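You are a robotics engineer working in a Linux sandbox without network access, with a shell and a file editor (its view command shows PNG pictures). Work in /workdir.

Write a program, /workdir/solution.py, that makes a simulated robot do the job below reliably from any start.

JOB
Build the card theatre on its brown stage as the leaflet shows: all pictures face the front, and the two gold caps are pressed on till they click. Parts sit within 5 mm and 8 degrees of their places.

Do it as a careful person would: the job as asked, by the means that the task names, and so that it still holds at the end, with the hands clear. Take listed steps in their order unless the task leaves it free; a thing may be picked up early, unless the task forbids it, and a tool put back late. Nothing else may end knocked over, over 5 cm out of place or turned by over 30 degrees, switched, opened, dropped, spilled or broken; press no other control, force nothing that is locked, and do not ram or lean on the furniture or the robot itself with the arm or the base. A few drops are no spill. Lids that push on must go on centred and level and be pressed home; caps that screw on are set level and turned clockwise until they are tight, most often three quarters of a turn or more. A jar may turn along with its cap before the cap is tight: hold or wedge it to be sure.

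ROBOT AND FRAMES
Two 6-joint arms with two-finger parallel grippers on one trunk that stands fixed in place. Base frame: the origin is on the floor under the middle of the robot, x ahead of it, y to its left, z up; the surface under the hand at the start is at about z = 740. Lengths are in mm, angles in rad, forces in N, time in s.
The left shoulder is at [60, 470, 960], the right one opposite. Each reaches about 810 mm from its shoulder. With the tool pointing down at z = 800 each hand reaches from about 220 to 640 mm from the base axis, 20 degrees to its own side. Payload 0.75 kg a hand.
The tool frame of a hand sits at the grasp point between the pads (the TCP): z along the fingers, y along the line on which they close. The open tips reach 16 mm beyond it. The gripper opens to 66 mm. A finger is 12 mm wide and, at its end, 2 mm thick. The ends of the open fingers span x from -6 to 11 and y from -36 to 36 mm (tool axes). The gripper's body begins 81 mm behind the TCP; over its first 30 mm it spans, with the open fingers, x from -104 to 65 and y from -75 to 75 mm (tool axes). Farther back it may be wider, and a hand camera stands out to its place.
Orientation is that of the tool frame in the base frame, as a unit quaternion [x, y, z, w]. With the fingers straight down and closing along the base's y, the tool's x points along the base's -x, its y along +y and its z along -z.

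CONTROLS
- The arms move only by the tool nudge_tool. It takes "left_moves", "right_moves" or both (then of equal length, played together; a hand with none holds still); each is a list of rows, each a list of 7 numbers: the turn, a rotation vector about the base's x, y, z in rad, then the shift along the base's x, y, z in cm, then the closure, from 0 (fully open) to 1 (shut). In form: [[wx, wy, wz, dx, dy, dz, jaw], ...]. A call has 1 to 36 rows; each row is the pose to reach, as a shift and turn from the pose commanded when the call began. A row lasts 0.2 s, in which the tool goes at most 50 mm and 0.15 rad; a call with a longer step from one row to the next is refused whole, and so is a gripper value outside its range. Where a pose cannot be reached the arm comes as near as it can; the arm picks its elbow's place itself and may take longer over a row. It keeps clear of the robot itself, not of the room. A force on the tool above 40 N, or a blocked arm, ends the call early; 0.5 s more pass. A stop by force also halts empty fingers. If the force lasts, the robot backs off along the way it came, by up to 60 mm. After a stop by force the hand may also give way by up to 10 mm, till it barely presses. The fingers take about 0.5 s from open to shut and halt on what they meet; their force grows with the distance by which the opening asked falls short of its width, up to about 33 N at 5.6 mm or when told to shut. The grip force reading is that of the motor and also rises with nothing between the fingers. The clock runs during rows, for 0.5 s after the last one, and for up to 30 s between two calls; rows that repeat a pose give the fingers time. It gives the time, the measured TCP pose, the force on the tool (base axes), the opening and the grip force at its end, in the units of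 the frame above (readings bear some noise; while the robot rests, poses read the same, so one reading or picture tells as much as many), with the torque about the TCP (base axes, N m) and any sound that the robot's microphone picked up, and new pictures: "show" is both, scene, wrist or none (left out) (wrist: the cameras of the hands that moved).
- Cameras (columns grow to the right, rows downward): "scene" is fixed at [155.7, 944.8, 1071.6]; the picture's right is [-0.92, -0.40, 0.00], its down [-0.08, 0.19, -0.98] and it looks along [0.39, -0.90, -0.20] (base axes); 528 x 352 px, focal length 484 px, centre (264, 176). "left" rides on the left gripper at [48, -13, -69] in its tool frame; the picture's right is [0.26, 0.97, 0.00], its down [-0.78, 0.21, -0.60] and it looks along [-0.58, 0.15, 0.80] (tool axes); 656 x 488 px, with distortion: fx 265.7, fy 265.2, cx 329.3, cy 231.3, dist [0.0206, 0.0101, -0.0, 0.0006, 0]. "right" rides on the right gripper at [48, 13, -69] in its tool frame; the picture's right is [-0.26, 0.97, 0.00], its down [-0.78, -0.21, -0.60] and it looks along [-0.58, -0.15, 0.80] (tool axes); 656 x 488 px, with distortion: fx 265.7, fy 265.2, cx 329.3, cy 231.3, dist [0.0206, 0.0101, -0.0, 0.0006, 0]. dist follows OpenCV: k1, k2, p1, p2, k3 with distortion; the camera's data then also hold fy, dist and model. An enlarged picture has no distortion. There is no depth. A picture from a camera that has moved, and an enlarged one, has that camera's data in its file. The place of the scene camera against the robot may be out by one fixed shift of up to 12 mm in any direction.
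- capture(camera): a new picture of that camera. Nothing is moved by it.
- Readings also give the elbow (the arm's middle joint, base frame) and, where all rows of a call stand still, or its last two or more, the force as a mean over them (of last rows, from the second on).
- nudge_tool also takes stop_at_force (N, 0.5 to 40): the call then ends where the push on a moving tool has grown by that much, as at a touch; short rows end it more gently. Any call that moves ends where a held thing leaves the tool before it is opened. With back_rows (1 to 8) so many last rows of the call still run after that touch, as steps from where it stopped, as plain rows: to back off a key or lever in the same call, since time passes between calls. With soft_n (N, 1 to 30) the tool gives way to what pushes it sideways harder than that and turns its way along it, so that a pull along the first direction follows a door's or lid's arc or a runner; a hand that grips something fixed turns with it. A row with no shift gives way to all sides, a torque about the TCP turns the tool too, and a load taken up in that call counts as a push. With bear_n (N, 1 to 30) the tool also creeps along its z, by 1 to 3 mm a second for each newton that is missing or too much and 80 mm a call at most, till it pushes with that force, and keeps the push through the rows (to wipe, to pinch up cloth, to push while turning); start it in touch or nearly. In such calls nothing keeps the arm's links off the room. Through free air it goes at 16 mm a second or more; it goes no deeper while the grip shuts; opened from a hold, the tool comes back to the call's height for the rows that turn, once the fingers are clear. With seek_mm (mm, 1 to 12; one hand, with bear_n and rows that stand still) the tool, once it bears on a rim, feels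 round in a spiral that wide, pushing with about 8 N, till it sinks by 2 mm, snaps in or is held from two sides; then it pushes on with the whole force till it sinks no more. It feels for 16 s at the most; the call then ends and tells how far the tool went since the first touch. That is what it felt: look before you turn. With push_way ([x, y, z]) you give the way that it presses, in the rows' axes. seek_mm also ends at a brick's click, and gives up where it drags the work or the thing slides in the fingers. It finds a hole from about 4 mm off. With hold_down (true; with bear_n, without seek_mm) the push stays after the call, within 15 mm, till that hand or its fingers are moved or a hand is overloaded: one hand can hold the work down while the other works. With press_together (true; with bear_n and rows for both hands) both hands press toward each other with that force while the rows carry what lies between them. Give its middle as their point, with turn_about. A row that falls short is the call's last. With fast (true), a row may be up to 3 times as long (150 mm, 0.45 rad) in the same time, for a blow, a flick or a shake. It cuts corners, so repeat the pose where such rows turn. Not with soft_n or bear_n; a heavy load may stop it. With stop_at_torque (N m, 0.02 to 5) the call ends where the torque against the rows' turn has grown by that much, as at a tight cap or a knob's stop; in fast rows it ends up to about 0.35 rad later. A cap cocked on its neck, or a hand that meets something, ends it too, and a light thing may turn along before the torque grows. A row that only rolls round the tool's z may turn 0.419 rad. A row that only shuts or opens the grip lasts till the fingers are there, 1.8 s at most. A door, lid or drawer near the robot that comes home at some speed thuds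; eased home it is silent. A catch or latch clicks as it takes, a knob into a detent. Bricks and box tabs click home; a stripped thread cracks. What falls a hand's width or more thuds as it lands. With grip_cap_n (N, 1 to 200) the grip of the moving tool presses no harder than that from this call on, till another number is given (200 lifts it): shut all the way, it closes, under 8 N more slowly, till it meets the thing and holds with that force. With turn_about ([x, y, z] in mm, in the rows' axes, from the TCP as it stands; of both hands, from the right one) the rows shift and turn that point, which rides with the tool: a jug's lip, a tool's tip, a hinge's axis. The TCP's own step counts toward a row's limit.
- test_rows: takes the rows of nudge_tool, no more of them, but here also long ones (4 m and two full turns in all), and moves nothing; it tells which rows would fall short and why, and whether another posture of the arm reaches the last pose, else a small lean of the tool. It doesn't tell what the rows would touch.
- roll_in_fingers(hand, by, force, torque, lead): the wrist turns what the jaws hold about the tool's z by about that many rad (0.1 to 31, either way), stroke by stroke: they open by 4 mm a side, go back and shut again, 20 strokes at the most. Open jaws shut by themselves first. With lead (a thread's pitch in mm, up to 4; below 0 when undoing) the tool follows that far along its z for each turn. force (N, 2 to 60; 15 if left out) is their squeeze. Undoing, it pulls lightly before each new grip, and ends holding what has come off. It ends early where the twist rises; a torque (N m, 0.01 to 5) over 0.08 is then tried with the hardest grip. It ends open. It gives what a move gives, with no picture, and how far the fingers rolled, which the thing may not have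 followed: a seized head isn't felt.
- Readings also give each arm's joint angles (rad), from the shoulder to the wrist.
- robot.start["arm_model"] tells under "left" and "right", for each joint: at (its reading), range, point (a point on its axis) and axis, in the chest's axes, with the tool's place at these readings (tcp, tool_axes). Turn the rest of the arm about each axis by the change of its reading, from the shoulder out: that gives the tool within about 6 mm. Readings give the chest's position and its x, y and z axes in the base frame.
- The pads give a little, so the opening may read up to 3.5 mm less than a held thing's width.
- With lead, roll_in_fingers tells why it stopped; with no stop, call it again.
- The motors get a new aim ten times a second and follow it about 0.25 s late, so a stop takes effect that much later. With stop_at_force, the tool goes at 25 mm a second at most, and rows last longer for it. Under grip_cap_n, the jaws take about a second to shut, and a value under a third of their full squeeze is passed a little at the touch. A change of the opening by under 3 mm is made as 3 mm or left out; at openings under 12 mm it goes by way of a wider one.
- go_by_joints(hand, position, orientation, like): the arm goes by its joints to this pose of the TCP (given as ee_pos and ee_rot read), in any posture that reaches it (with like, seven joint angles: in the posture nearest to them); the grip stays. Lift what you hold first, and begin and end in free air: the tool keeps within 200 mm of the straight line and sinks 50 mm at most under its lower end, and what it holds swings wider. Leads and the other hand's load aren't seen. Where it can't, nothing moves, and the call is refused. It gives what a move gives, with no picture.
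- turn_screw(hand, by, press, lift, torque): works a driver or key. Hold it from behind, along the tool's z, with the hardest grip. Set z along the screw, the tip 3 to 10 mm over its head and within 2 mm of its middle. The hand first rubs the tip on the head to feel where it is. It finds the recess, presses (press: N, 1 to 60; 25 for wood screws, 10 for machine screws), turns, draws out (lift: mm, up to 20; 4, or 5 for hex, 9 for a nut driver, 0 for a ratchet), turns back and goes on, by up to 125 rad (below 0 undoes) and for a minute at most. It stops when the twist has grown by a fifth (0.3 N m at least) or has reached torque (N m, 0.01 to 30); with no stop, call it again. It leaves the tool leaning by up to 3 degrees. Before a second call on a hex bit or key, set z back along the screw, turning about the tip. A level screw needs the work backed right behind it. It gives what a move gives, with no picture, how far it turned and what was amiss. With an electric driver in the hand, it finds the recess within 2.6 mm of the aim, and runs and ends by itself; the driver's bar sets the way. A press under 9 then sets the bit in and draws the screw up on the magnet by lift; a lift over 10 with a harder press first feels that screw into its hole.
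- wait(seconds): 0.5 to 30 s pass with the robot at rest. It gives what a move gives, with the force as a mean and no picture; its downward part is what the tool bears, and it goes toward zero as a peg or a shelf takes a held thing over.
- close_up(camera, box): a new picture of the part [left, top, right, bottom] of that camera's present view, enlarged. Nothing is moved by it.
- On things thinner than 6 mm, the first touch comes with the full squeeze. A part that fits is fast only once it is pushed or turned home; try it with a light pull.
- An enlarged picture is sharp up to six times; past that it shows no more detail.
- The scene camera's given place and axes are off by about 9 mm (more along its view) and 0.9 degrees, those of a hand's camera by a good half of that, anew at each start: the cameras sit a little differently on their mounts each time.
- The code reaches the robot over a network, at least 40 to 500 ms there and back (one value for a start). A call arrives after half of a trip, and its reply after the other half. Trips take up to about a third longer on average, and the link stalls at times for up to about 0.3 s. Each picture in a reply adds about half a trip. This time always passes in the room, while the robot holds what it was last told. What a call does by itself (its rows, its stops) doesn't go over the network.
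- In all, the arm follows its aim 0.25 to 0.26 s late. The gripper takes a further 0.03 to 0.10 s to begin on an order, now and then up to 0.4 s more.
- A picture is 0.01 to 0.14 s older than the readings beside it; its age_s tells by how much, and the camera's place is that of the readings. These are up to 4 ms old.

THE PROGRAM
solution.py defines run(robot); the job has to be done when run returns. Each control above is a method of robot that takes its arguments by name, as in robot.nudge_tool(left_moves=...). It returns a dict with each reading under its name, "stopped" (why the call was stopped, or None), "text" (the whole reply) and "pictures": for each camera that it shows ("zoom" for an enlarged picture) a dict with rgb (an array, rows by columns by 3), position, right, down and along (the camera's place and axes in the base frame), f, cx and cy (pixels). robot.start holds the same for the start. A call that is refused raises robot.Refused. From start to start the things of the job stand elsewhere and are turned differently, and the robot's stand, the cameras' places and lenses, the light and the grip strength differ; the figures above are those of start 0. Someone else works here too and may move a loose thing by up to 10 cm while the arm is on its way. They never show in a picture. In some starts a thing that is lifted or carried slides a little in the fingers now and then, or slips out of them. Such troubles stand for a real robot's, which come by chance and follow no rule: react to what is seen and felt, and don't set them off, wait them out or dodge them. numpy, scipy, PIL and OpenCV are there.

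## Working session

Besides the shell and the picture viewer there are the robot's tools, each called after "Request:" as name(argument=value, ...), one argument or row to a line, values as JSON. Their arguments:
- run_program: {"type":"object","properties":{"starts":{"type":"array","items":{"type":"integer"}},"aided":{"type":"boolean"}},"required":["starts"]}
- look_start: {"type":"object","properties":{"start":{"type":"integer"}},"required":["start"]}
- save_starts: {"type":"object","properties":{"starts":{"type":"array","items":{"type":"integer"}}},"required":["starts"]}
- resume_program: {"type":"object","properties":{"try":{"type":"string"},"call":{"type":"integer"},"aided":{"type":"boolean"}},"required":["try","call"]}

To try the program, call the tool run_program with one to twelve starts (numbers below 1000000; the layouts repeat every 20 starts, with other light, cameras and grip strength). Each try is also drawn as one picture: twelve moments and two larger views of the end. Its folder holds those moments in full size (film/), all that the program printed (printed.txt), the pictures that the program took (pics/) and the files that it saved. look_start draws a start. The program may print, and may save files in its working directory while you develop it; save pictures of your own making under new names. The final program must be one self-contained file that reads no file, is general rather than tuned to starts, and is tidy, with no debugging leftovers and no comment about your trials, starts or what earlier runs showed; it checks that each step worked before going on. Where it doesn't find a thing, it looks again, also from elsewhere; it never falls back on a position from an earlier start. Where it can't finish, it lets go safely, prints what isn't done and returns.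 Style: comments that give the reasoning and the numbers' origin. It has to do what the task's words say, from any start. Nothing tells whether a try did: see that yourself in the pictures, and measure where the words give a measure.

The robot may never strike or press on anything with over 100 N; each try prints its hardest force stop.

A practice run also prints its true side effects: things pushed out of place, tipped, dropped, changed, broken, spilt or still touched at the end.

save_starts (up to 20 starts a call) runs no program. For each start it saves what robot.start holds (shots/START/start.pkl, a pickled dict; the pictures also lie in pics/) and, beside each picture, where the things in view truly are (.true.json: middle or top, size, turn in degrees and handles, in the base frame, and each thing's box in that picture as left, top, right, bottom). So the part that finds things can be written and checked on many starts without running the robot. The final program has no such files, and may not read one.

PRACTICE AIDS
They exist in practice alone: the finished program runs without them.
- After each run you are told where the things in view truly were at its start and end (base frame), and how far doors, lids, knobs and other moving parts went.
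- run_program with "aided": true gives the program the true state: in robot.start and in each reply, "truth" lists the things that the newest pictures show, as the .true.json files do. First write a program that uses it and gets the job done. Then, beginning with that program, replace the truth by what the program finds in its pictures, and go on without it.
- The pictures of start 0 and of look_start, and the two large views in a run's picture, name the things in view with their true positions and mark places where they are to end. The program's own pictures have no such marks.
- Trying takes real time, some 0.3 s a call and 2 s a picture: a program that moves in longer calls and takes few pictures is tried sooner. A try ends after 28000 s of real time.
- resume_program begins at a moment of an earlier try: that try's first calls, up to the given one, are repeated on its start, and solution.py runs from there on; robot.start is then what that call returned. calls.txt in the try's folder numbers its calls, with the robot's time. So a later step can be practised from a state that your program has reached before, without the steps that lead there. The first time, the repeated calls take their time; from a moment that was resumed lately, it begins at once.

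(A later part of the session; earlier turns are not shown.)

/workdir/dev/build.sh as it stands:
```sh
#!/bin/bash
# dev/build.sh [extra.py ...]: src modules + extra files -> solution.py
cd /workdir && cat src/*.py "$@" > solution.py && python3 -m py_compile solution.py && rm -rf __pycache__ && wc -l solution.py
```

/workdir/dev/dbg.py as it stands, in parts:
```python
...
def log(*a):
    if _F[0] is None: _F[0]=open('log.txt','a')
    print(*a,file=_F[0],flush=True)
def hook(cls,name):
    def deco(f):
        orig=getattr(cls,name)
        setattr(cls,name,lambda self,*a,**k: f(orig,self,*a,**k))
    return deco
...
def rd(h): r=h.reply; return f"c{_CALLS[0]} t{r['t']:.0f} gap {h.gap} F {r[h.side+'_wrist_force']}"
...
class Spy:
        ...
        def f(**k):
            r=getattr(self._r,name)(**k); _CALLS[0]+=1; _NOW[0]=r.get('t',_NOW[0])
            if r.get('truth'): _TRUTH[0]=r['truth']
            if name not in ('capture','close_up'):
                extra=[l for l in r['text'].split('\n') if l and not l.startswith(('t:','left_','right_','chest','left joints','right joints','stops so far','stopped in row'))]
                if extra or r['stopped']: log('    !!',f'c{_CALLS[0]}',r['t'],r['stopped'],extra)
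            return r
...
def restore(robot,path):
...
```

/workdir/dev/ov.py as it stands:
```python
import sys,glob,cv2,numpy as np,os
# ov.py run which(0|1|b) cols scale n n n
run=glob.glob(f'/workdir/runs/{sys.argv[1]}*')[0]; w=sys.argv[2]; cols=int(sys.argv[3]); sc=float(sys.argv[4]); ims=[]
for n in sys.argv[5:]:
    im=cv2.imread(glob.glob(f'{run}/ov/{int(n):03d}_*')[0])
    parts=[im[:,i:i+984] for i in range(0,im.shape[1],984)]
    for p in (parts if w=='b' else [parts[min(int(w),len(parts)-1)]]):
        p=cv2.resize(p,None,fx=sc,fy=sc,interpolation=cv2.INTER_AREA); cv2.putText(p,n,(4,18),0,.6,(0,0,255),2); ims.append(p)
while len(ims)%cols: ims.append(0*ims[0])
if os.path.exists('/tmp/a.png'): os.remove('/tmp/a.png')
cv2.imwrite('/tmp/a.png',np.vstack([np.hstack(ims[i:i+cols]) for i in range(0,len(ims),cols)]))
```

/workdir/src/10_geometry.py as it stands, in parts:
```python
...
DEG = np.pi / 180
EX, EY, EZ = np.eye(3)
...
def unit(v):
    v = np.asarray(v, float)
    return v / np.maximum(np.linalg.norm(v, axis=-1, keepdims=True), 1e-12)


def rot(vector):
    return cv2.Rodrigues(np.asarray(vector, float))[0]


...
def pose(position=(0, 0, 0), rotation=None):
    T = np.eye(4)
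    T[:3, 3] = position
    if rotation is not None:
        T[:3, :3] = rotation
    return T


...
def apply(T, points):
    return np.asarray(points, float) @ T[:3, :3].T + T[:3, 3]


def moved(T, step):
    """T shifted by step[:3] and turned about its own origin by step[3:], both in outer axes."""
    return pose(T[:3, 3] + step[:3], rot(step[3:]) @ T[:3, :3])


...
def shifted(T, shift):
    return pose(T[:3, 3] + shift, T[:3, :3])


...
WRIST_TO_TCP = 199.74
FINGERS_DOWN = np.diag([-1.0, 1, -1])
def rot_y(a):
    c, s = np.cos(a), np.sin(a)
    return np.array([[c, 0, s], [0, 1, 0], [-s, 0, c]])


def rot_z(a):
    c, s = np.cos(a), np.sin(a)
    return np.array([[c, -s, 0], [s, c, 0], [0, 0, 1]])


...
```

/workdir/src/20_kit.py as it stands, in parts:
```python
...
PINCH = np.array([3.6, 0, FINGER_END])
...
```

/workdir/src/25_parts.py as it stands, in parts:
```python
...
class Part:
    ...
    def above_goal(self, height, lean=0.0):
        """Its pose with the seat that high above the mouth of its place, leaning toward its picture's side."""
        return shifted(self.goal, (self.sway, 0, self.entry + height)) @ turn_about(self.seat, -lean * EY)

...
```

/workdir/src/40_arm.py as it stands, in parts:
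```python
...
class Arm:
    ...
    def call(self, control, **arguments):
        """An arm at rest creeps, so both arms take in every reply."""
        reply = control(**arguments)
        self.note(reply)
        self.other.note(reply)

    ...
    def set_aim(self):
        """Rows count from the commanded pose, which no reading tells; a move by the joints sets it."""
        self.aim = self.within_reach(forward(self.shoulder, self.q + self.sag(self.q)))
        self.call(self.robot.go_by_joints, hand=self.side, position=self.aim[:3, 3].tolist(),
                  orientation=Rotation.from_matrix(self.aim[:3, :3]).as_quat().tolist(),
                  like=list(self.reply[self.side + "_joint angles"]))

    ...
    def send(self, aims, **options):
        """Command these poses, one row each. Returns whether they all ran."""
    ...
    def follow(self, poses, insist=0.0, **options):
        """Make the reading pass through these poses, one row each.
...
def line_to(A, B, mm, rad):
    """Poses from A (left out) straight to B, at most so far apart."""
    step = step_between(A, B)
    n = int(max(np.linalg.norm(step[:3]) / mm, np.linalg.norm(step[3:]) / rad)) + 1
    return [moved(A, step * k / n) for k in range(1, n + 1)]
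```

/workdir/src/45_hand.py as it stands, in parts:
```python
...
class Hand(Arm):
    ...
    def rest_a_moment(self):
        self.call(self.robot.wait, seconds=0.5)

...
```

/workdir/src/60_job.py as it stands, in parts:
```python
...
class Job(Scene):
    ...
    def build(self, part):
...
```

```bash
cd /workdir && for s in 0 3; do echo "=== $s"; awk '/^== autumn/{f=1} f{print} /SETBACK the autumn tree isn.t in/{exit}' runs/030_start$s/log.txt | grep -v " loc " | cut -c1-210; done
```

```text
=== 0
== autumn tree r t56 (-5,83) a0 L18 c409 t610 real665
   stand autumn tree #71 ev0.69 226 0.99 [ 0.1  0.9 -0.1  0.  -0.1 -0.2]
     steer r True 1  [ 0.7  0.4  0.9  0.2  0.1 -0.1] s435 c415 t622 gap 15.6 F [-0.9, 0.5, -4.3]
     steer r True 1  [-0.5 -0.1 -0.5 -0.   0.   0.2] s433 c417 t625 gap 15.6 F [-1.6, 0.1, 2.5]
     jaw r 0 [ 0.1 -0.6 -0.7 -0.  -0.  -0.3] c418 t626 gap 1.6 F [1.4, 0.1, 3.8]
     jaw l 66.0 [ 0.3  0.2 -0.3  0.2 -0.1 -0.1] c423 t644 gap 65.5 F [-1.6, 1.2, -0.5]
      stage [(237, 0.72), (237, 0.84)] [0.42, 0.29, 0.68]
   held #72 ev0.35 231 0.93 chg [-1.  -1.1  1.  -0.3  0.7 -1.8] off [ 1.2  2.4 49.4  1.6  2.4 49.7] rot [ -0.4 -19.3   1.4] c427 t647 gap 1.2 F [-0.9, -0.9, 2.0]
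     steer r True 2 [ 0.3  0.9 15.5  0.3  0.9 15.4] [-0.1  0.6 -0.7  0.2 -0.2 -0.1] s595 c430 t654 gap 1.2 F [15.6, 8.2, -3.6]
   held #73 ev0.42 201 0.81 chg [-1.8  0.3  0.2 -0.2 -0.3 -0. ] off [ 0.8  3.9 12.1  0.9  3.9 12. ] rot [  0.9 -16.4   0.4] c434 t656 gap 1.2 F [-13.2, -7.5, 1.5]
     steer r True 2 [-1.7 -1.6  1.4 -1.7 -1.6  1.4] [ 0.7 -0.7 -1.5  0.1  0.3 -0.1] s592 c436 t659 gap 1.2 F [15.0, 10.2, -4.3]
     steer r True 0 [-0.6  2.9 -2.6 -0.5  2.9 -2.7] [-1.1  2.3  2.1  0.3 -0.3  0.2] s594 c437 t662 gap 1.2 F [9.9, 5.3, 3.0]
     steer r True 0 [-0.6  2.9 -2.6 -0.5  2.9 -2.7] [-1.1  2.3  0.8  0.3 -0.3  0.2] s594 c437 t662 gap 1.2 F [9.9, 5.3, 3.0]
   held #74 ev0.33 189 0.86 chg [-0.2 -0.1 -0.2 -0.3  0.3  0.2] off [-1.3  2.4 -2.4 -1.2  2.4 -2.4] rot [  0.2 -16.1   0.1] c440 t664 gap 1.2 F [-5.2, -4.4, 2.9]
     jaw r 6.745329251994329 [-0.1  0.  -0.  -0.  -0.1  0.1] c443 t669 gap 6.2 F [8.9, 5.2, -0.6]
     jaw r 11.490658503988659 [-0.4 -0.8 -2.7 -0.2  0.1 -0. ] c445 t672 gap 11.3 F [-3.9, -2.2, -3.0]
     jaw r 16.23598775598299 [ 1.4 -0.4 -2.5  0.  -0.3 -0.5] c447 t674 gap 16.4 F [16.6, 8.3, -4.2]
     jaw r 20.981317007977317 [ 0.3  0.2  0.1  0.1  0.  -0.1] c449 t677 gap 21.1 F [6.2, 2.3, 0.8]
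     steer r True 2  [-0.2  0.5  0.1  0.1 -0.1  0. ] s593 c453 t681 gap 21.1 F [15.3, 9.2, -5.9]
  BUILT autumn tree #75 ev0.10 35 0.13 [ 0.1  1.   7.5  0.5  3.6 -0. ] c456
     jaw l 66.0 [-0.   0.   0.1  0.   0.   0. ] c459 t693 gap 65.5 F [-12.5, 9.9, 0.3]
      stage [(168, 0.76), (232, 0.81)] [0.5, 0.48, 0.74]
  BUILT autumn tree #76 ev0.07 31 0.12 [ 0.1  0.9  7.3  0.4  3.7 -0.1] c463
     jaw l 66.0 [ 0.   0.1  0.2 -0.2  0.1  0.2] c466 t700 gap 65.5 F [9.8, -6.5, -4.0]
      stage [(138, 0.72), (133, 0.83)] [0.76, 0.61, 0.7]
  BUILT autumn tree #77 ev0.08 32 0.12 [ 0.   0.2  8.2 -0.1  3.4  0. ] c470
SETBACK the autumn tree isn't in its place c470 check < build < persist < go < run < <module> < _run_code < _run_module_as_main
=== 3
== autumn tree r t56 (-9,79) a0 L20 c530 t783 real838
   stand autumn tree #77 ev0.49 240 1.00 [ 0.1 -0.4 -0.1  0.1  1.9 -0. ]
     steer r True 1  [-0.1 -0.4  0.5  0.1  0.1  0.3] s474 c536 t795 gap 14.8 F [-0.4, 0.5, -4.5]
     steer r True 3  [-0.4 -0.1 -0.2 -0.1  0.   0.2] s472 c540 t800 gap 14.8 F [8.7, -0.1, -4.7]
     jaw r 0 [-0.9  0.4  1.   0.2  0.2  0.2] c541 t801 gap 1.3 F [4.1, -1.0, 0.3]
     jaw l 66.0 [ 0.4 -0.5  0.4 -0.1 -0.1  0. ] c546 t819 gap 66.0 F [-12.9, 10.6, -0.1]
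      stage [(185, 0.67), (69, 0.24)] [-1.04, -0.47, -0.03]
   held #80 ev0.63 248 0.97 chg [ 0.4  0.7 -0.9 -0.2 -0.4  0.3] off [-2.1 -0.4 44.1 -2.1 -0.4 43.9] rot [  0.5 -19.6   0.1] c550 t823 gap 1.3 F [0.3, 0.0, 1.8]
     steer r False 4 [ 1.9 -0.4 20.   1.8 -0.4 20.1] [ 1.4 -0.   4.  -0.2 -0.2 -0.3] s593 c555 t830 gap 1.3 F [-0.2, -0.4, -3.7]
   held #83 ev0.49 209 1.00 chg [-0.4 -0.1  0.6  0.1  0.  -0.1] off [-0.6 -0.2  4.9 -0.7 -0.2  4.9] rot [ -0.  -21.   -0.4] c559 t833 gap 1.3 F [3.1, 1.9, 0.6]
     steer r True 2 [-1.4 -1.1  2.5 -1.4 -1.1  2.5] [ 0.2  0.  -0.6 -0.1 -0.3 -0.1] s589 c561 t837 gap 1.3 F [-0.4, 1.1, -4.1]
     steer r False 1 [-0.4  0.9 -1.8 -0.4  0.9 -1.9] [-0.5  0.8  3.1  0.1 -0.   0. ] s592 c563 t841 gap 1.4 F [-14.4, -6.9, 3.3]
     steer r True 3 [-1.3 -0.5  3.9 -1.2 -0.5  3.9] [ 0.6  0.3  0.8  0.1 -0.1  0.2] s591 c566 t844 gap 1.3 F [-13.4, -7.8, 2.2]
     steer r False 1 [ 0.1  1.7 -0.7  0.2  1.7 -0.7] [-0.2  1.4  4.1  0.1 -0.3  0.2] s592 c568 t848 gap 1.3 F [-13.3, -5.5, 3.2]
     steer r True 2 [-2.8 -1.2  2.7 -2.8 -1.2  2.7] [-1.  -0.4 -0.5  0.1 -0.2  0.1] s589 c570 t850 gap 1.3 F [-11.2, -6.2, 1.5]
     steer r False 1 [-1.   1.1 -1.9 -1.   1.1 -1.9] [-0.8  1.   3.1  0.1  0.1 -0. ] s592 c572 t855 gap 1.3 F [-15.6, -6.1, 4.8]
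   held #86 ev0.46 179 0.97 chg [ 0.1 -0.2 -0.1 -0.4  1.4  0.3] off [-1.1 -1.  -2.4 -1.2 -1.  -2. ] rot [ -1.3 -20.5  -0.1] c575 t856 gap 1.4 F [-14.3, -7.0, 2.8]
     jaw r 7.290744643242558 [ 0.3 -0.4 -0.8 -0.3  0.2 -0.2] c578 t862 gap 6.4 F [3.7, 2.5, -1.6]
     jaw r 12.581489286485116 [ 1.7 -0.   0.8  0.2 -0.4 -0.3] c580 t865 gap 12.4 F [2.0, 1.1, -0.1]
     jaw r 17.872233929727674 [-0.  -0.5 -3.1 -0.2  0.1 -0. ] c582 t867 gap 17.4 F [-12.6, -6.2, 2.9]
     jaw r 23.162978572970232 [ 0.2  2.4 -0.6  0.2 -0.3 -0.3] c584 t870 gap 23.2 F [5.5, 3.6, 1.1]
     steer r False 4  [ 0.5  2.6  6.   0.7 -0.7 -0.1] s594 c590 t876 gap 23.3 F [0.1, 0.8, 6.7]
  BUILT autumn tree #88 ev0.18 58 0.25 [ 0.1  2.7  7.3  1.2 -0.7  0.1] c593
     jaw l 66.0 [ 0.   0.3 -0.2 -0.2  0.1  0. ] c596 t889 gap 66.0 F [-0.6, -0.6, 2.0]
      stage [(124, 0.62), (15, 0.1)] [-0.65, -0.58, 0.11]
  BUILT autumn tree #91 ev0.01 23 0.09 [-0.1 -0.3  5.5 -0.5  4.1  0. ] c600
     jaw l 66.0 [ 0.3  0.6  0.9  0.3 -0.1  0. ] c603 t897 gap 66.0 F [-0.1, 0.9, -4.6]
      stage [(189, 0.66), (13, 0.05)] [-0.38, -0.56, 0.25]
  BUILT autumn tree #94 ev0.01 25 0.10 [ 0.   0.1  6.3 -0.5  4.7 -0. ] c607
SETBACK the autumn tree isn't in its place c607 check < build < persist < go < run < <module> < _run_code < _run_module_as_main
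```

```bash
cd /workdir && grep -E "^==|stage|BUILT" runs/030_start3/log.txt | cut -c1-130; echo; awk '/^== right reeds/,/^== autumn/' runs/030_start3/log.txt | grep -v " loc " | cut -c1-200
```

```text
== right cap r t40 (1,6) a0 L0 c32 t36 real45
      stage [(147, 0.97), (173, 0.66)] [0.79, 0.15, 0.02]
== right cap l t48 (-1,6) a0 L0 c79 t100 real106
      stage [(133, 0.9), (204, 0.73)] [0.39, -0.0, -0.07]
== left cap l t20 (0,5) a0 L0 c107 t144 real148
      stage [(108, 0.81), (310, 0.99)] [0.41, -0.14, 0.08]
== blue waves l t32 (12,23) a0 L6 c135 t182 real184
      stage [(219, 0.81), (536, 0.9)] [0.8, -0.45, 0.03]
  BUILT blue waves #35 ev0.72 168 0.94 [-0.  -0.   0.3  0.1  0.   0.1] c184
== teal waves r t32 (-11,26) a0 L38 > l t48 (31,31) a13 L16 c184 t251 real261
      stage [(359, 0.76), (448, 0.86)] [1.07, -0.2, 0.21]
      stage [(182, 0.82), (631, 0.89)] [0.44, -0.47, 0.06]
  BUILT teal waves #42 ev0.85 149 0.94 [ 0.  -0.3  0.3  0.1 -0.4  0.1] c250
== boat r t40 (-2,58) a0 L36 > l t48 (7,47) ainf L26 c250 t356 real376
      stage [(303, 0.81), (481, 0.89)] [0.72, 0.11, 0.18]
      stage [(253, 0.72), (657, 0.92)] [0.75, 0.45, 0.16]
  BUILT boat #49 ev0.64 144 0.88 [-0.  -0.2  0.1  0.8 -0.9  0. ] c319
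== frog r t48 (-3,38) a0 L12 c319 t468 real495
      stage [(188, 0.67), (657, 0.96)] [-0.58, -0.04, 0.16]
  BUILT frog #54 ev0.65 144 0.95 [-0.3 -0.1 -0.2 -0.2 -0.  -0.2] c366
== duck l t48 (-11,45) a0 L4 c366 t539 real570
      stage [(236, 0.75), (549, 0.91)] [-0.55, -0.34, 0.06]
  BUILT duck #59 ev0.78 130 0.98 [-0.6 -0.1 -0.   0.3  3.2  0.6] c415
== left reeds l t24 (6,52) a0 L11 c415 t610 real646
      stage [(183, 0.78), (433, 0.88)] [-0.48, -0.8, 0.06]
  BUILT left reeds #66 ev0.44 334 0.99 [ 0.1  1.   0.8  0.6  1.  -0.2] c466
== right reeds r t32 (10,63) a0 L19 c466 t688 real737
      stage [(337, 0.81), (379, 0.8)] [-0.57, -0.57, 0.17]
  BUILT right reeds #72 ev0.36 286 0.91 [-0.6 -1.1  2.8 -2.1 -0.4 -1.2] c523
      stage [(96, 0.69), (85, 0.26)] [-0.45, -0.74, 0.11]
  BUILT right reeds #75 ev0.49 296 0.89 [-0.9 -0.5  2.3 -1.2 -0.8 -1. ] c530
== autumn tree r t56 (-9,79) a0 L20 c530 t783 real838
      stage [(185, 0.67), (69, 0.24)] [-1.04, -0.47, -0.03]
  BUILT autumn tree #88 ev0.18 58 0.25 [ 0.1  2.7  7.3  1.2 -0.7  0.1] c593
      stage [(124, 0.62), (15, 0.1)] [-0.65, -0.58, 0.11]
  BUILT autumn tree #91 ev0.01 23 0.09 [-0.1 -0.3  5.5 -0.5  4.1  0. ] c600
      stage [(189, 0.66), (13, 0.05)] [-0.38, -0.56, 0.25]
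  BUILT autumn tree #94 ev0.01 25 0.10 [ 0.   0.1  6.3 -0.5  4.7 -0. ] c607

== right reeds r t32 (10,63) a0 L19 c466 t688 real737
   stand right reeds #67 ev0.32 376 0.96 [ 0.1  0.3  0.1 -0.1 -0.1 -0. ]
     steer r True 0  [-0.8  0.9 -0.5  0.2 -0.  -0. ] s520 c471 t699 gap 15.4 F [0.3, 1.7, 3.1]
     steer r False 4  [-1.2 -0.8 -0.7 -0.   0.2  0. ] s517 c476 t705 gap 15.4 F [-0.5, 0.7, -4.4]
     jaw r 0 [ 0.8 -0.8  0.8 -0.2 -0.2  0.1] c477 t706 gap 1.7 F [1.1, 0.5, -0.7]
     jaw l 66.0 [ 0.2 -0.1  0.3 -0.1 -0.   0. ] c482 t723 gap 66.0 F [-0.8, 1.0, -1.1]
      stage [(337, 0.81), (379, 0.8)] [-0.57, -0.57, 0.17]
   held #68 ev0.34 346 0.88 chg [ 1.6  0.1 -1.   0.  -0.3  0.1] off [-2.7 -2.  33.4 -2.7 -2.  33.3] rot [  0.2 -18.8   0. ] c486 t726 gap 1.7 F [2.7, 1.8, -0.4]
     steer r True 3 [ 1.1  0.6 17.   1.   0.6 16.9] [ 0.9  0.5  0.8  0.2 -0.2 -0.2] s594 c490 t732 gap 1.7 F [14.1, 10.7, -2.5]
   held #69 ev0.26 242 0.91 chg [-0.4 -0.1  0.2 -0.   0.1 -0. ] off [ 0.9 -0.4  4.9  0.7 -0.4  5. ] rot [ -0.2 -20.1  -0.2] c494 t734 gap 1.7 F [1.2, 1.8, 2.4]
     steer r True 5 [-2.5 -1.7  2.  -2.4 -1.7  2.2] [-0.4 -0.5 -0.9 -0.2 -0.   0.2] s590 c499 t740 gap 1.7 F [1.7, 0.7, -4.7]
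     steer r True 0 [-0.4  1.  -4.3 -0.4  1.  -4.4] [-0.7  0.8  0.5  0.1 -0.3  0. ] s590 c500 t744 gap 1.7 F [-2.8, -1.7, 1.1]
     steer r False 3 [-0.7 -1.7 -5.1 -0.6 -1.7 -4.9] [-0.6 -1.3 -1.8 -0.4  0.1  0.2] s591 c503 t747 gap 1.7 F [-12.2, -8.3, -0.1]
   held #70 ev0.22 195 0.96 chg [-0.1 -0.  -0.1  0.1 -1.7  0.3] off [-0.2 -0.2 -3.9  0.  -0.2 -4.5] rot [  1.4 -19.7   0.2] c506 t748 gap 1.7 F [-11.3, -7.6, 0.7]
     jaw r 7.181661564992911 [ 0.3 -1.5 -3.5 -0.4 -0.4  0.1] c509 t753 gap 6.8 F [-0.3, -0.2, -0.9]
     jaw r 12.363323129985822 [ 1.   0.2  0.3  0.2 -0.1  0.1] c511 t756 gap 12.7 F [-7.9, -5.0, 1.0]
     jaw r 17.544984694978734 [ 0.4 -0.8 -6.7 -0.1  0.1 -0.3] c513 t758 gap 17.8 F [6.9, 4.6, -0.5]
     jaw r 22.726646259971645 [ 1.   0.7  1.2  0.3 -0.2 -0.1] c515 t761 gap 22.8 F [0.7, 0.5, 2.4]
     steer r True 3  [-1.   0.8 -0.2  0.1 -0.   0.2] s592 c520 t766 gap 22.8 F [-10.4, -7.2, 2.3]
  BUILT right reeds #72 ev0.36 286 0.91 [-0.6 -1.1  2.8 -2.1 -0.4 -1.2] c523
     jaw l 66.0 [ 0.8 -1.9  0.7 -0.2 -0.1  0.2] c526 t779 gap 66.0 F [-4.3, 5.1, 1.0]
      stage [(96, 0.69), (85, 0.26)] [-0.45, -0.74, 0.11]
  BUILT right reeds #75 ev0.49 296 0.89 [-0.9 -0.5  2.3 -1.2 -0.8 -1. ] c530
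== autumn tree r t56 (-9,79) a0 L20 c530 t783 real838
```

```bash
cd /workdir && python3 dev/ov.py 030_start0 0 2 0.7 73 74 75 76
```

```text
(no output)
```

View /tmp/a.png

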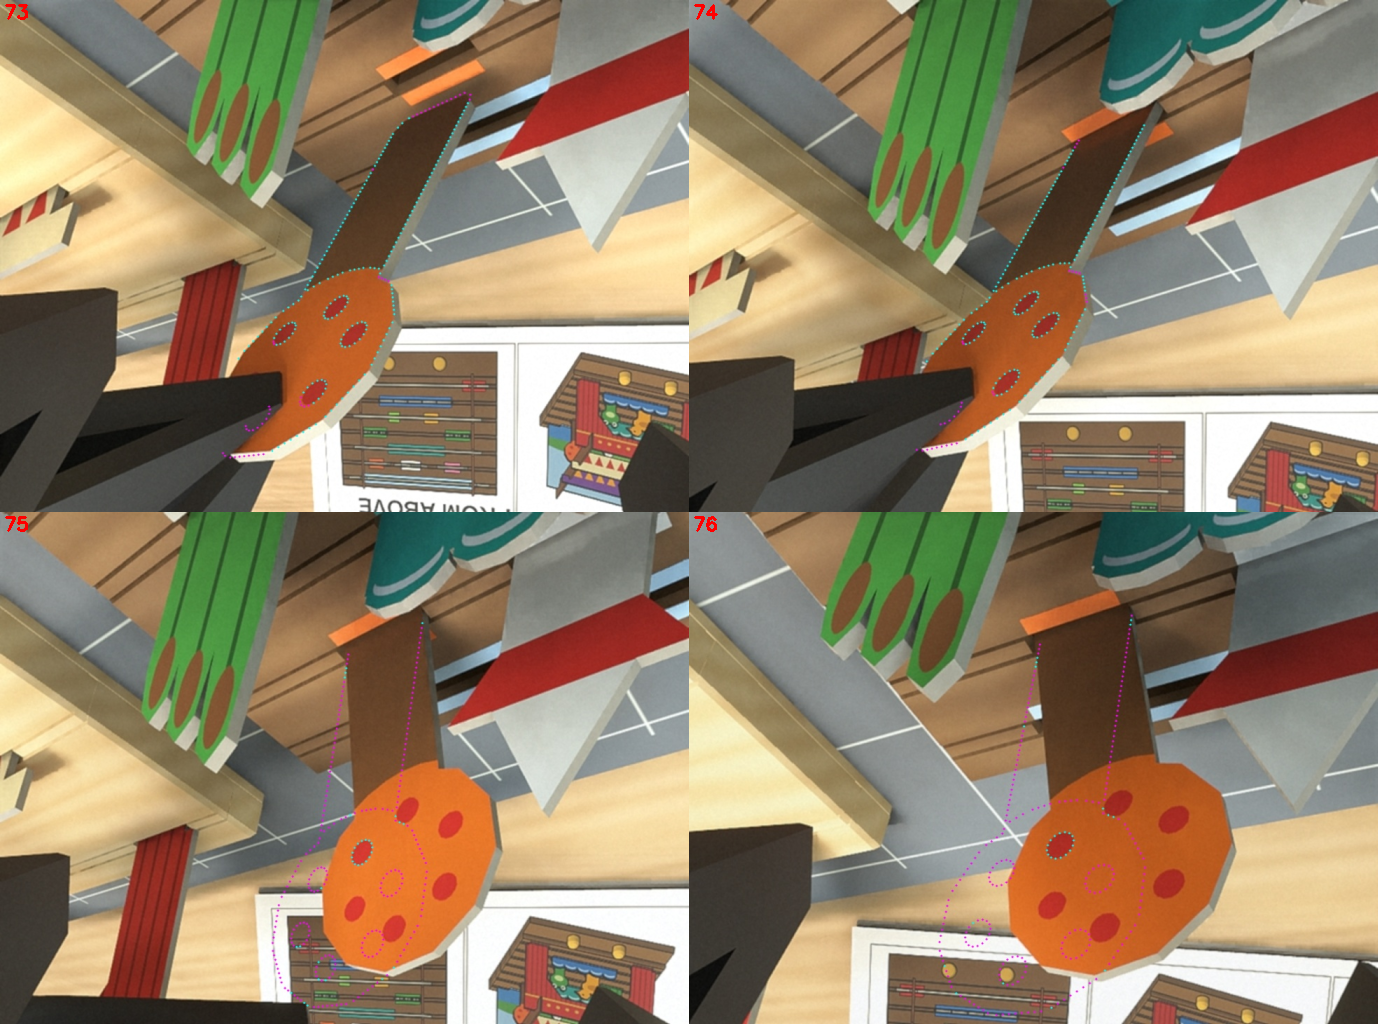

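```bash
cd /workdir && python3 dev/ov.py 030_start3 0 3 0.55 69 70 72 73 74 75; awk '/^== right reeds/,/^== autumn/' runs/030_start3/log.txt | grep -E " loc |held|BUILT" | cut -c1-100
```

```text
      loc r OK f266 n1 532 0.77 [ 0.2  0.7 -0.5 -0.1 -0.1  0.1] 
      loc l OK f266 n1 689 0.78 [-0.3 -0.1  0.5 -0.   0.   0. ] 
      loc l OK f1065 n1 278 0.82 [ 0.3 -0.2 -0.8 -0.1 -0.1  0. ] 
   held #68 ev0.34 346 0.88 chg [ 1.6  0.1 -1.   0.  -0.3  0.1] off [-2.7 -2.  33.4 -2.7 -2.  33.3] 
      loc l OK f1066 n1 295 0.90 [ 0.1 -0.1 -0.1  0.1  0.1 -0. ] 
      loc r OK f266 n1 601 0.86 [ 0.1 -0.5  0.  -0.  -0.1 -0.1] 
   held #69 ev0.26 242 0.91 chg [-0.4 -0.1  0.2 -0.   0.1 -0. ] off [ 0.9 -0.4  4.9  0.7 -0.4  5. ] 
      loc l OK f1066 n1 309 0.91 [ 0.1  0.2  0.2 -0.   0.   0. ] 
      loc r OK f266 n1 603 0.87 [ 0.5  0.   0.5 -0.   0.   0.1] 
   held #70 ev0.22 195 0.96 chg [-0.1 -0.  -0.1  0.1 -1.7  0.3] off [-0.2 -0.2 -3.9  0.  -0.2 -4.5] 
      loc l FAIL f1066 n13 190 0.49 [0. 0. 0. 0. 0. 0.] #71
  BUILT right reeds #72 ev0.36 286 0.91 [-0.6 -1.1  2.8 -2.1 -0.4 -1.2] c523
      loc l FAIL f266 n13 168 0.37 [0. 0. 0. 0. 0. 0.] #73
      loc l FAIL f814 n13 90 0.37 [0. 0. 0. 0. 0. 0.] #74
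  BUILT right reeds #75 ev0.49 296 0.89 [-0.9 -0.5  2.3 -1.2 -0.8 -1. ] c530
```

View /tmp/a.png

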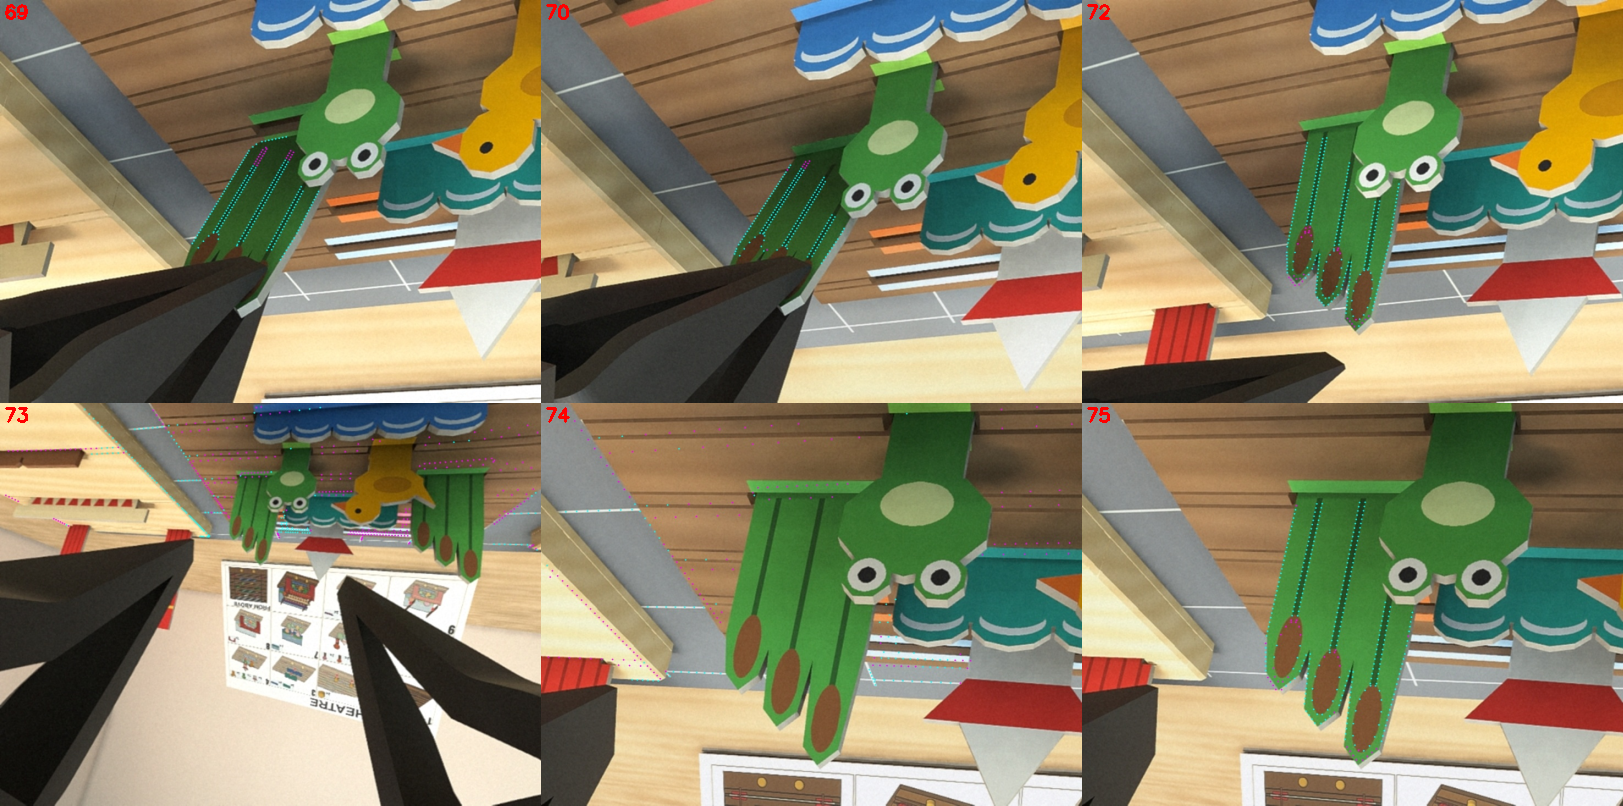

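```bash
cd /workdir && ls runs/030_start3 | head -30; sed -n '505,524p' runs/030_start3/calls.txt | cut -c1-260
```

```text
calls.txt
ck_0029_right_cap.pkl
ck_0104_left_cap.pkl
ck_0135_blue_waves.pkl
ck_0184_teal_waves.pkl
ck_0250_boat.pkl
ck_0319_frog.pkl
ck_0366_duck.pkl
ck_0415_left_reeds.pkl
ck_0466_right_reeds.pkl
ck_0530_autumn_tree.pkl
film
film.png
log.txt
ov
pics
printed.txt
solution.py
505 748.2 s close_up
506 748.6 s capture
507 750.1 s nudge_tool
508 751.6 s nudge_tool
509 753.0 s nudge_tool
510 754.5 s nudge_tool
511 755.8 s nudge_tool
512 757.0 s nudge_tool
513 758.1 s nudge_tool
514 759.7 s nudge_tool
515 760.9 s nudge_tool
516 762.4 s nudge_tool
517 763.4 s nudge_tool
518 764.5 s nudge_tool
519 765.5 s nudge_tool
520 766.5 s nudge_tool
521 768.4 s nudge_tool
522 769.6 s wait
523 769.9 s close_up
524 776.0 s nudge_tool
```

```bash
cd /workdir && cat > dev/trace.py <<'EOF'
_J=[None,None]
def truth_line(job,hold):
    r=job.robot._r.capture(camera=hold.hand.other.side)
    out=[]
    for t in r.get('truth') or []:
        n=t.get('name','')
        if 'stage' in n or hold.part.name.split()[-1][:4] in n or hold.part.name.split()[0] in n: out.append({k:v for k,v in t.items() if k in ('name','middle','size','turn')})
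    return ' '.join(' '.join(str(v) for v in t.values()) for t in out)
@hook(Job,'slide_in')
def _(o,self,hold):
    _J[:]=self,hold
    try: o(self,hold)
    finally: _J[0]=None
@hook(Arm,'send')
def _(o,self,*a,**k):
    r=o(self,*a,**k)
    if _J[0]:
        job,hold=_J
        who=[f.name for f in traceback.extract_stack()[::-1] if f.name not in ('_','<lambda>','follow','move','send')][0]
        log('       >',who,'pinch',apply(self.tool,PINCH)-hold.part.above_goal(0)[:3,3],rd(self),truth_line(job,hold))
    return r
EOF
cat > dev/e13.py <<'EOF'
def run(robot):
    job=restore(Spy(robot),'/workdir/runs/030_start3/ck_0466_right_reeds.pkl')
    log(str(job.robot._r.capture(camera='left').get('truth'))[:600])
    try: job.build(job.parts[8])
    except Setback: pass
EOF
dev/build.sh dev/dbg.py dev/trace.py dev/e13.py
```

```text
2037 solution.py
```

Request:
resume_program(
  try="030_start3",
  call=466,
  aided=true,
)

```text
start 3: the program ran to its end; ended at 782 s after 78 calls; force stops 1, the hardest at 40 N; side effects: none; picture: runs/031_start3/film.png
truly, at the start (base frame, mm): blue waves card middle [490.0, 352.0, 775.0], turned -90.0 degrees; teal waves card middle [490.0, -177.0, 779.0], turned -90.0 degrees; duck figure middle [490.0, 239.0, 790.0], turned -90.0 degrees; frog figure middle [490.0, -257.0, 787.0], turned -90.0 degrees; boat figure middle [490.0, -317.0, 797.0], turned -90.0 degrees; reeds card middle [545.0, 247.0, 800.0], turned -90.0 degrees; reeds card middle [545.0, -177.0, 800.0], turned -90.0 degrees; blossom tree middle [543.0, 347.0, 808.0], turned -90.0 degrees; autumn tree middle [543.0, -277.0, 808.0], turned -90.0 degrees; backdrop middle [708.0, 307.0, 827.0], turned -90.0 degrees; curtain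 arch middle [713.0, -237.0, 827.0], turned -90.0 degrees; roof rail middle [600.0, 307.0, 773.0], turned -90.0 degrees; roof rail middle [600.0, -237.0, 773.0], turned -90.0 degrees; purple bunting card middle [655.0, 307.0, 779.0], turned -90.0 degrees; cream bunting card middle [655.0, -237.0, 779.0], turned -90.0 degrees; footlight cap middle [475.0, 119.0, 765.0], turned -90.0 degrees
truly, at the end (base frame, mm): blue waves card middle [588.0, 35.0, 776.0], turned -90.0 degrees; teal waves card middle [650.0, 34.0, 780.0], turned -90.0 degrees; duck figure middle [608.0, 54.0, 791.0], turned -90.0 degrees; frog figure middle [608.0, 5.0, 788.0], turned -90.0 degrees; boat figure middle [671.0, 27.0, 798.0], turned -91.0 degrees; reeds card middle [629.0, 93.0, 801.0], turned -90.0 degrees; reeds card middle [631.0, -24.0, 801.0], turned -90.0 degrees; blossom tree middle [545.0, 347.0, 808.0], turned -90.0 degrees; autumn tree middle [545.0, -277.0, 808.0], turned -90.0 degrees; backdrop middle [710.0, 307.0, 827.0], turned -90.0 degrees; curtain arch middle [713.0, -237.0, 827.0], turned -90.0 degrees; roof rail middle [600.0, 307.0, 773.0], turned -90.0 degrees; roof rail middle [600.0, -237.0, 773.0], turned -90.0 degrees; purple bunting card middle [655.0, 307.0, 779.0], turned -90.0 degrees; cream bunting card middle [655.0, -237.0, 779.0], turned -90.0 degrees; footlight cap middle [539.0, 70.0, 776.0], turned -90.0 degrees
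```

```bash
cd /workdir; grep -v " loc " runs/031_start3/log.txt | head -1| cut -c1-600;  grep -E "^       >|held|BUILT|SETB" runs/031_start3/log.txt | cut -c1-230
```

```text
[{'name': 'blue waves card', 'centre': [588.0, 35.0, 776.0], 'size': [100.0, 2.0, 30.0], 'yaw': -90.0, 'tilt': 0, 'foot_top_z': [761.0, 791.0]}, {'name': 'teal waves card', 'centre': [650.0, 34.0, 780.0], 'size': [80.0, 2.0, 38.0], 'yaw': -90.0, 'tilt': 0, 'foot_top_z': [761.0, 799.0]}, {'name': 'duck figure', 'centre': [608.0, 54.0, 791.0], 'size': [49.0, 2.0, 61.0], 'yaw': -90.0, 'tilt': 0, 'foot_top_z': [761.0, 822.0]}, {'name': 'frog figure', 'centre': [608.0, 4.0, 788.0], 'size': [29.0, 2.0, 55.0], 'yaw': -90.0, 'tilt': 0, 'foot_top_z': [761.0, 816.0]}, {'name': 'boat figure', 'centre': [
   held #2 ev0.33 351 0.87 chg [ 1.5  0.1 -1.   0.  -0.3 -0. ] off [-1.8 -1.3 43.8 -1.6 -1.3 43.7] rot [  0.3 -19.1   0.3] c484 t726 gap 1.7 F [-3.8, -3.6, 0.6]
   held #4 ev0.26 289 0.89 chg [ 0.8  0.1 -0.5 -0.   0.2  0.5] off [-1.8 -3.1  2.1 -1.9 -3.1  2.3] rot [ -0.4 -19.5  -0.2] c492 t734 gap 1.7 F [-12.8, -10.0, 0.5]
       > steer pinch [-22.9  11.8  59.8] c493 t737 gap 1.7 F [15.4, 9.5, -1.7] reeds card [34.0, 2.0, 80.0] reeds card [34.0, 2.0, 80.0]
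       > steer pinch [-23.5  12.2  61.1] c494 t739 gap 1.7 F [16.5, 10.7, -2.6] reeds card [34.0, 2.0, 80.0] reeds card [34.0, 2.0, 80.0]
       > lower pinch [-19.7  14.9  59.2] c495 t742 gap 1.7 F [-12.3, -9.1, 3.9] reeds card [34.0, 2.0, 80.0] reeds card [34.0, 2.0, 80.0]
       > steer pinch [-19.3  15.4  58.9] c496 t744 gap 1.7 F [0.7, 1.5, 7.4] reeds card [34.0, 2.0, 80.0] reeds card [34.0, 2.0, 80.0]
       > steer pinch [-23.   10.8  57.5] c497 t745 gap 1.7 F [13.9, 9.9, -2.9] reeds card [34.0, 2.0, 80.0] reeds card [34.0, 2.0, 80.0]
       > steer pinch [-22.8  11.1  60.2] c498 t747 gap 1.7 F [15.6, 11.1, -2.8] reeds card [34.0, 2.0, 80.0] reeds card [34.0, 2.0, 80.0]
       > lower pinch [-21.5  14.6  55.7] c499 t750 gap 1.7 F [-13.4, -9.8, 0.9] reeds card [34.0, 2.0, 80.0] reeds card [34.0, 2.0, 80.0]
   held #5 ev0.24 241 0.91 chg [-0.5 -0.1  0.9  0.1  1.8 -0.2] off [ 0.9 -0.1 -3.6  0.5 -0.1 -2.7] rot [ -1.8 -20.4  -0.3] c502 t752 gap 1.7 F [-1.2, -1.8, 1.5]
       > relax pinch [-21.1  14.2  55.6] c503 t754 gap 1.7 F [13.0, 9.4, 1.7] reeds card [34.0, 2.0, 80.0] reeds card [34.0, 2.0, 80.0]
       > push_upright pinch [-20.   14.   61.7] c504 t757 gap 2.3 F [-1.5, -1.7, 0.7] reeds card [34.0, 2.0, 80.0] reeds card [34.0, 2.0, 80.0]
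       > open_to pinch [-20.2  14.4  61.8] c505 t759 gap 6.6 F [0.3, -0.7, 1.7] reeds card [34.0, 2.0, 80.0] reeds card [34.0, 2.0, 80.0]
       > go_straight pinch [-14.2  13.1  57.3] c506 t761 gap 6.6 F [4.1, 3.9, 2.1] reeds card [34.0, 2.0, 80.0] reeds card [34.0, 2.0, 80.0]
       > open_to pinch [-13.2  10.5  57.5] c507 t762 gap 12.7 F [-13.2, -10.5, 1.4] reeds card [34.0, 2.0, 80.0] reeds card [34.0, 2.0, 80.0]
       > go_straight pinch [-3.5 14.7 66.1] c508 t764 gap 12.6 F [4.9, 3.3, 1.2] reeds card [34.0, 2.0, 80.0] reeds card [34.0, 2.0, 80.0]
       > open_to pinch [-4.  14.8 64.7] c509 t766 gap 17.6 F [4.9, 3.6, 1.2] reeds card [34.0, 2.0, 80.0] reeds card [34.0, 2.0, 80.0]
       > go_straight pinch [ 1.7 15.6 64.9] c510 t767 gap 17.6 F [-12.2, -7.1, 1.6] reeds card [34.0, 2.0, 80.0] reeds card [34.0, 2.0, 80.0]
       > open_to pinch [ 3.  14.7 61.8] c511 t768 gap 22.6 F [6.7, 4.2, 0.8] reeds card [34.0, 2.0, 80.0] reeds card [34.0, 2.0, 80.0]
       > go_straight pinch [ 6.1 13.7 59.4] c512 t770 gap 22.6 F [3.9, 3.7, -0.3] reeds card [34.0, 2.0, 80.0] reeds card [34.0, 2.0, 80.0]
       > push_upright pinch [ 6.3 13.4 59.5] c513 t772 gap 22.6 F [5.1, 4.4, -0.3] reeds card [34.0, 2.0, 80.0] reeds card [34.0, 2.0, 80.0]
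       > steer pinch [10.4 15.8 73.2] c514 t773 gap 22.6 F [2.4, 1.1, -2.4] reeds card [34.0, 2.0, 80.0] reeds card [34.0, 2.0, 80.0]
       > steer pinch [ 8.2 15.5 60.2] c515 t775 gap 22.6 F [2.4, 2.3, 1.9] reeds card [34.0, 2.0, 80.0] reeds card [34.0, 2.0, 80.0]
       > steer pinch [ 4.3 13.2 55.5] c516 t776 gap 22.6 F [15.8, 12.6, -2.8] reeds card [34.0, 2.0, 80.0] reeds card [34.0, 2.0, 80.0]
       > steer pinch [ 8.5 15.5 70.1] c517 t778 gap 22.6 F [-3.9, -2.0, -1.9] reeds card [34.0, 2.0, 80.0] reeds card [34.0, 2.0, 80.0]
       > go_straight pinch [10.1 15.2 88.4] c518 t779 gap 22.6 F [4.9, 3.5, -3.6] reeds card [34.0, 2.0, 80.0] reeds card [34.0, 2.0, 80.0]
  BUILT right reeds #6 ev0.41 314 0.98 [-0.2 -1.   1.1 -0.5  2.1 -0.1] c520
```

```bash
cd /workdir && cat > dev/e14.py <<'EOF'
def run(robot):
    job=Job(Spy(robot)); h=job.hands[1]; data=[]
    for x in job.hands: x.set_aim()
    R=rot_y(-19*DEG)@rot(32*DEG*EX)@rot_z(90*DEG)@FINGERS_DOWN
    T=pose((610,-13,980),R)
    # same stretch as at work, but higher up in free air
    w=T[:3,3]-WRIST_TO_TCP*T[:3,2]-h.shoulder; T=shifted(T,-unit(w)*(np.linalg.norm(w)-590))
    h.follow(line_to(h.pose,T,30,.1))
    def rec(tag): r=h.reply; data.append((tag,h.aim.copy(),h.q.copy(),r['right_wrist_force'],r['right_moment'],r['t']))
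    def step(tag,s,n,rows=1):
        for _ in range(n): h.send([moved(h.aim,np.array(s,float))]*rows); rec(tag)
    u=unit(w); Z=np.zeros(3)
    rec('start'); step('zero',np.zeros(6),6)
    for _ in range(3): h.rest_a_moment(); rec('wait')
    step('zero4',np.zeros(6),4,4)
    step('out',np.r_[.5*u,Z],8); step('in',np.r_[-.5*u,Z],8)
    step('zero',np.zeros(6),3)
    step('up',np.r_[2*EZ,Z],8); step('down',np.r_[-2*EZ,Z],8)
    step('ry',np.r_[Z,.002*EY],8); step('ry-',np.r_[Z,-.002*EY],8)
    step('zero',np.zeros(6),3)
    for k in range(8):
        h.aim=shifted(h.aim,.5*u*(k>3))
        h.call(robot.go_by_joints,hand='right',position=h.aim[:3,3].tolist(),orientation=Rotation.from_matrix(h.aim[:3,:3]).as_quat().tolist(),like=list(h.reply['right_joint angles'])); rec('gbj')
    step('zero',np.zeros(6),3)
    pickle.dump((data,h.shoulder),open('data.pkl','wb'))
EOF
dev/build.sh dev/dbg.py dev/e14.py
```

```text
2036 solution.py
```

Request:
run_program(
  starts=[3],
)

```text
start 3: the program ran to its end; ended at 88 s after 81 calls; force stops 0; side effects: none; picture: runs/032_start3/film.png
truly, at the start (base frame, mm): blue waves card middle [490.0, 352.0, 775.0], turned -90.0 degrees; teal waves card middle [490.0, -177.0, 779.0], turned -90.0 degrees; duck figure middle [490.0, 239.0, 790.0], turned -90.0 degrees; frog figure middle [490.0, -257.0, 787.0], turned -90.0 degrees; boat figure middle [490.0, -317.0, 797.0], turned -90.0 degrees; reeds card middle [545.0, 247.0, 800.0], turned -90.0 degrees; reeds card middle [545.0, -177.0, 800.0], turned -90.0 degrees; blossom tree middle [543.0, 347.0, 808.0], turned -90.0 degrees; autumn tree middle [543.0, -277.0, 808.0], turned -90.0 degrees; backdrop middle [708.0, 307.0, 827.0], turned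 -90.0 degrees; curtain arch middle [713.0, -237.0, 827.0], turned -90.0 degrees; roof rail middle [600.0, 307.0, 773.0], turned -90.0 degrees; roof rail middle [600.0, -237.0, 773.0], turned -90.0 degrees; purple bunting card middle [655.0, 307.0, 779.0], turned -90.0 degrees; cream bunting card middle [655.0, -237.0, 779.0], turned -90.0 degrees; footlight cap middle [475.0, 119.0, 765.0], turned -90.0 degrees
truly, at the end (base frame, mm): blue waves card middle [490.0, 352.0, 775.0], turned -90.0 degrees; teal waves card middle [490.0, -177.0, 779.0], turned -90.0 degrees; duck figure middle [490.0, 239.0, 790.0], turned -90.0 degrees; boat figure middle [490.0, -317.0, 797.0], turned -90.0 degrees; reeds card middle [545.0, 247.0, 800.0], turned -90.0 degrees; blossom tree middle [543.0, 347.0, 808.0], turned -90.0 degrees; autumn tree middle [543.0, -277.0, 808.0], turned -90.0 degrees; backdrop middle [708.0, 307.0, 827.0], turned -90.0 degrees; curtain arch middle [713.0, -237.0, 827.0], turned -90.0 degrees; roof rail middle [600.0, 307.0, 773.0], turned -90.0 degrees; roof rail middle [600.0, -237.0, 773.0], turned -90.0 degrees; purple bunting card middle [655.0, 307.0, 779.0], turned -90.0 degrees; cream bunting card middle [655.0, -237.0, 779.0], turned -90.0 degrees; footlight cap middle [475.0, 119.0, 765.0], turned -90.0 degrees; footlight cap middle [475.0, -49.0, 765.0], turned -90.0 degrees; theatre stage middle [615.0, 35.0, 765.0], turned -90.0 degrees
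```

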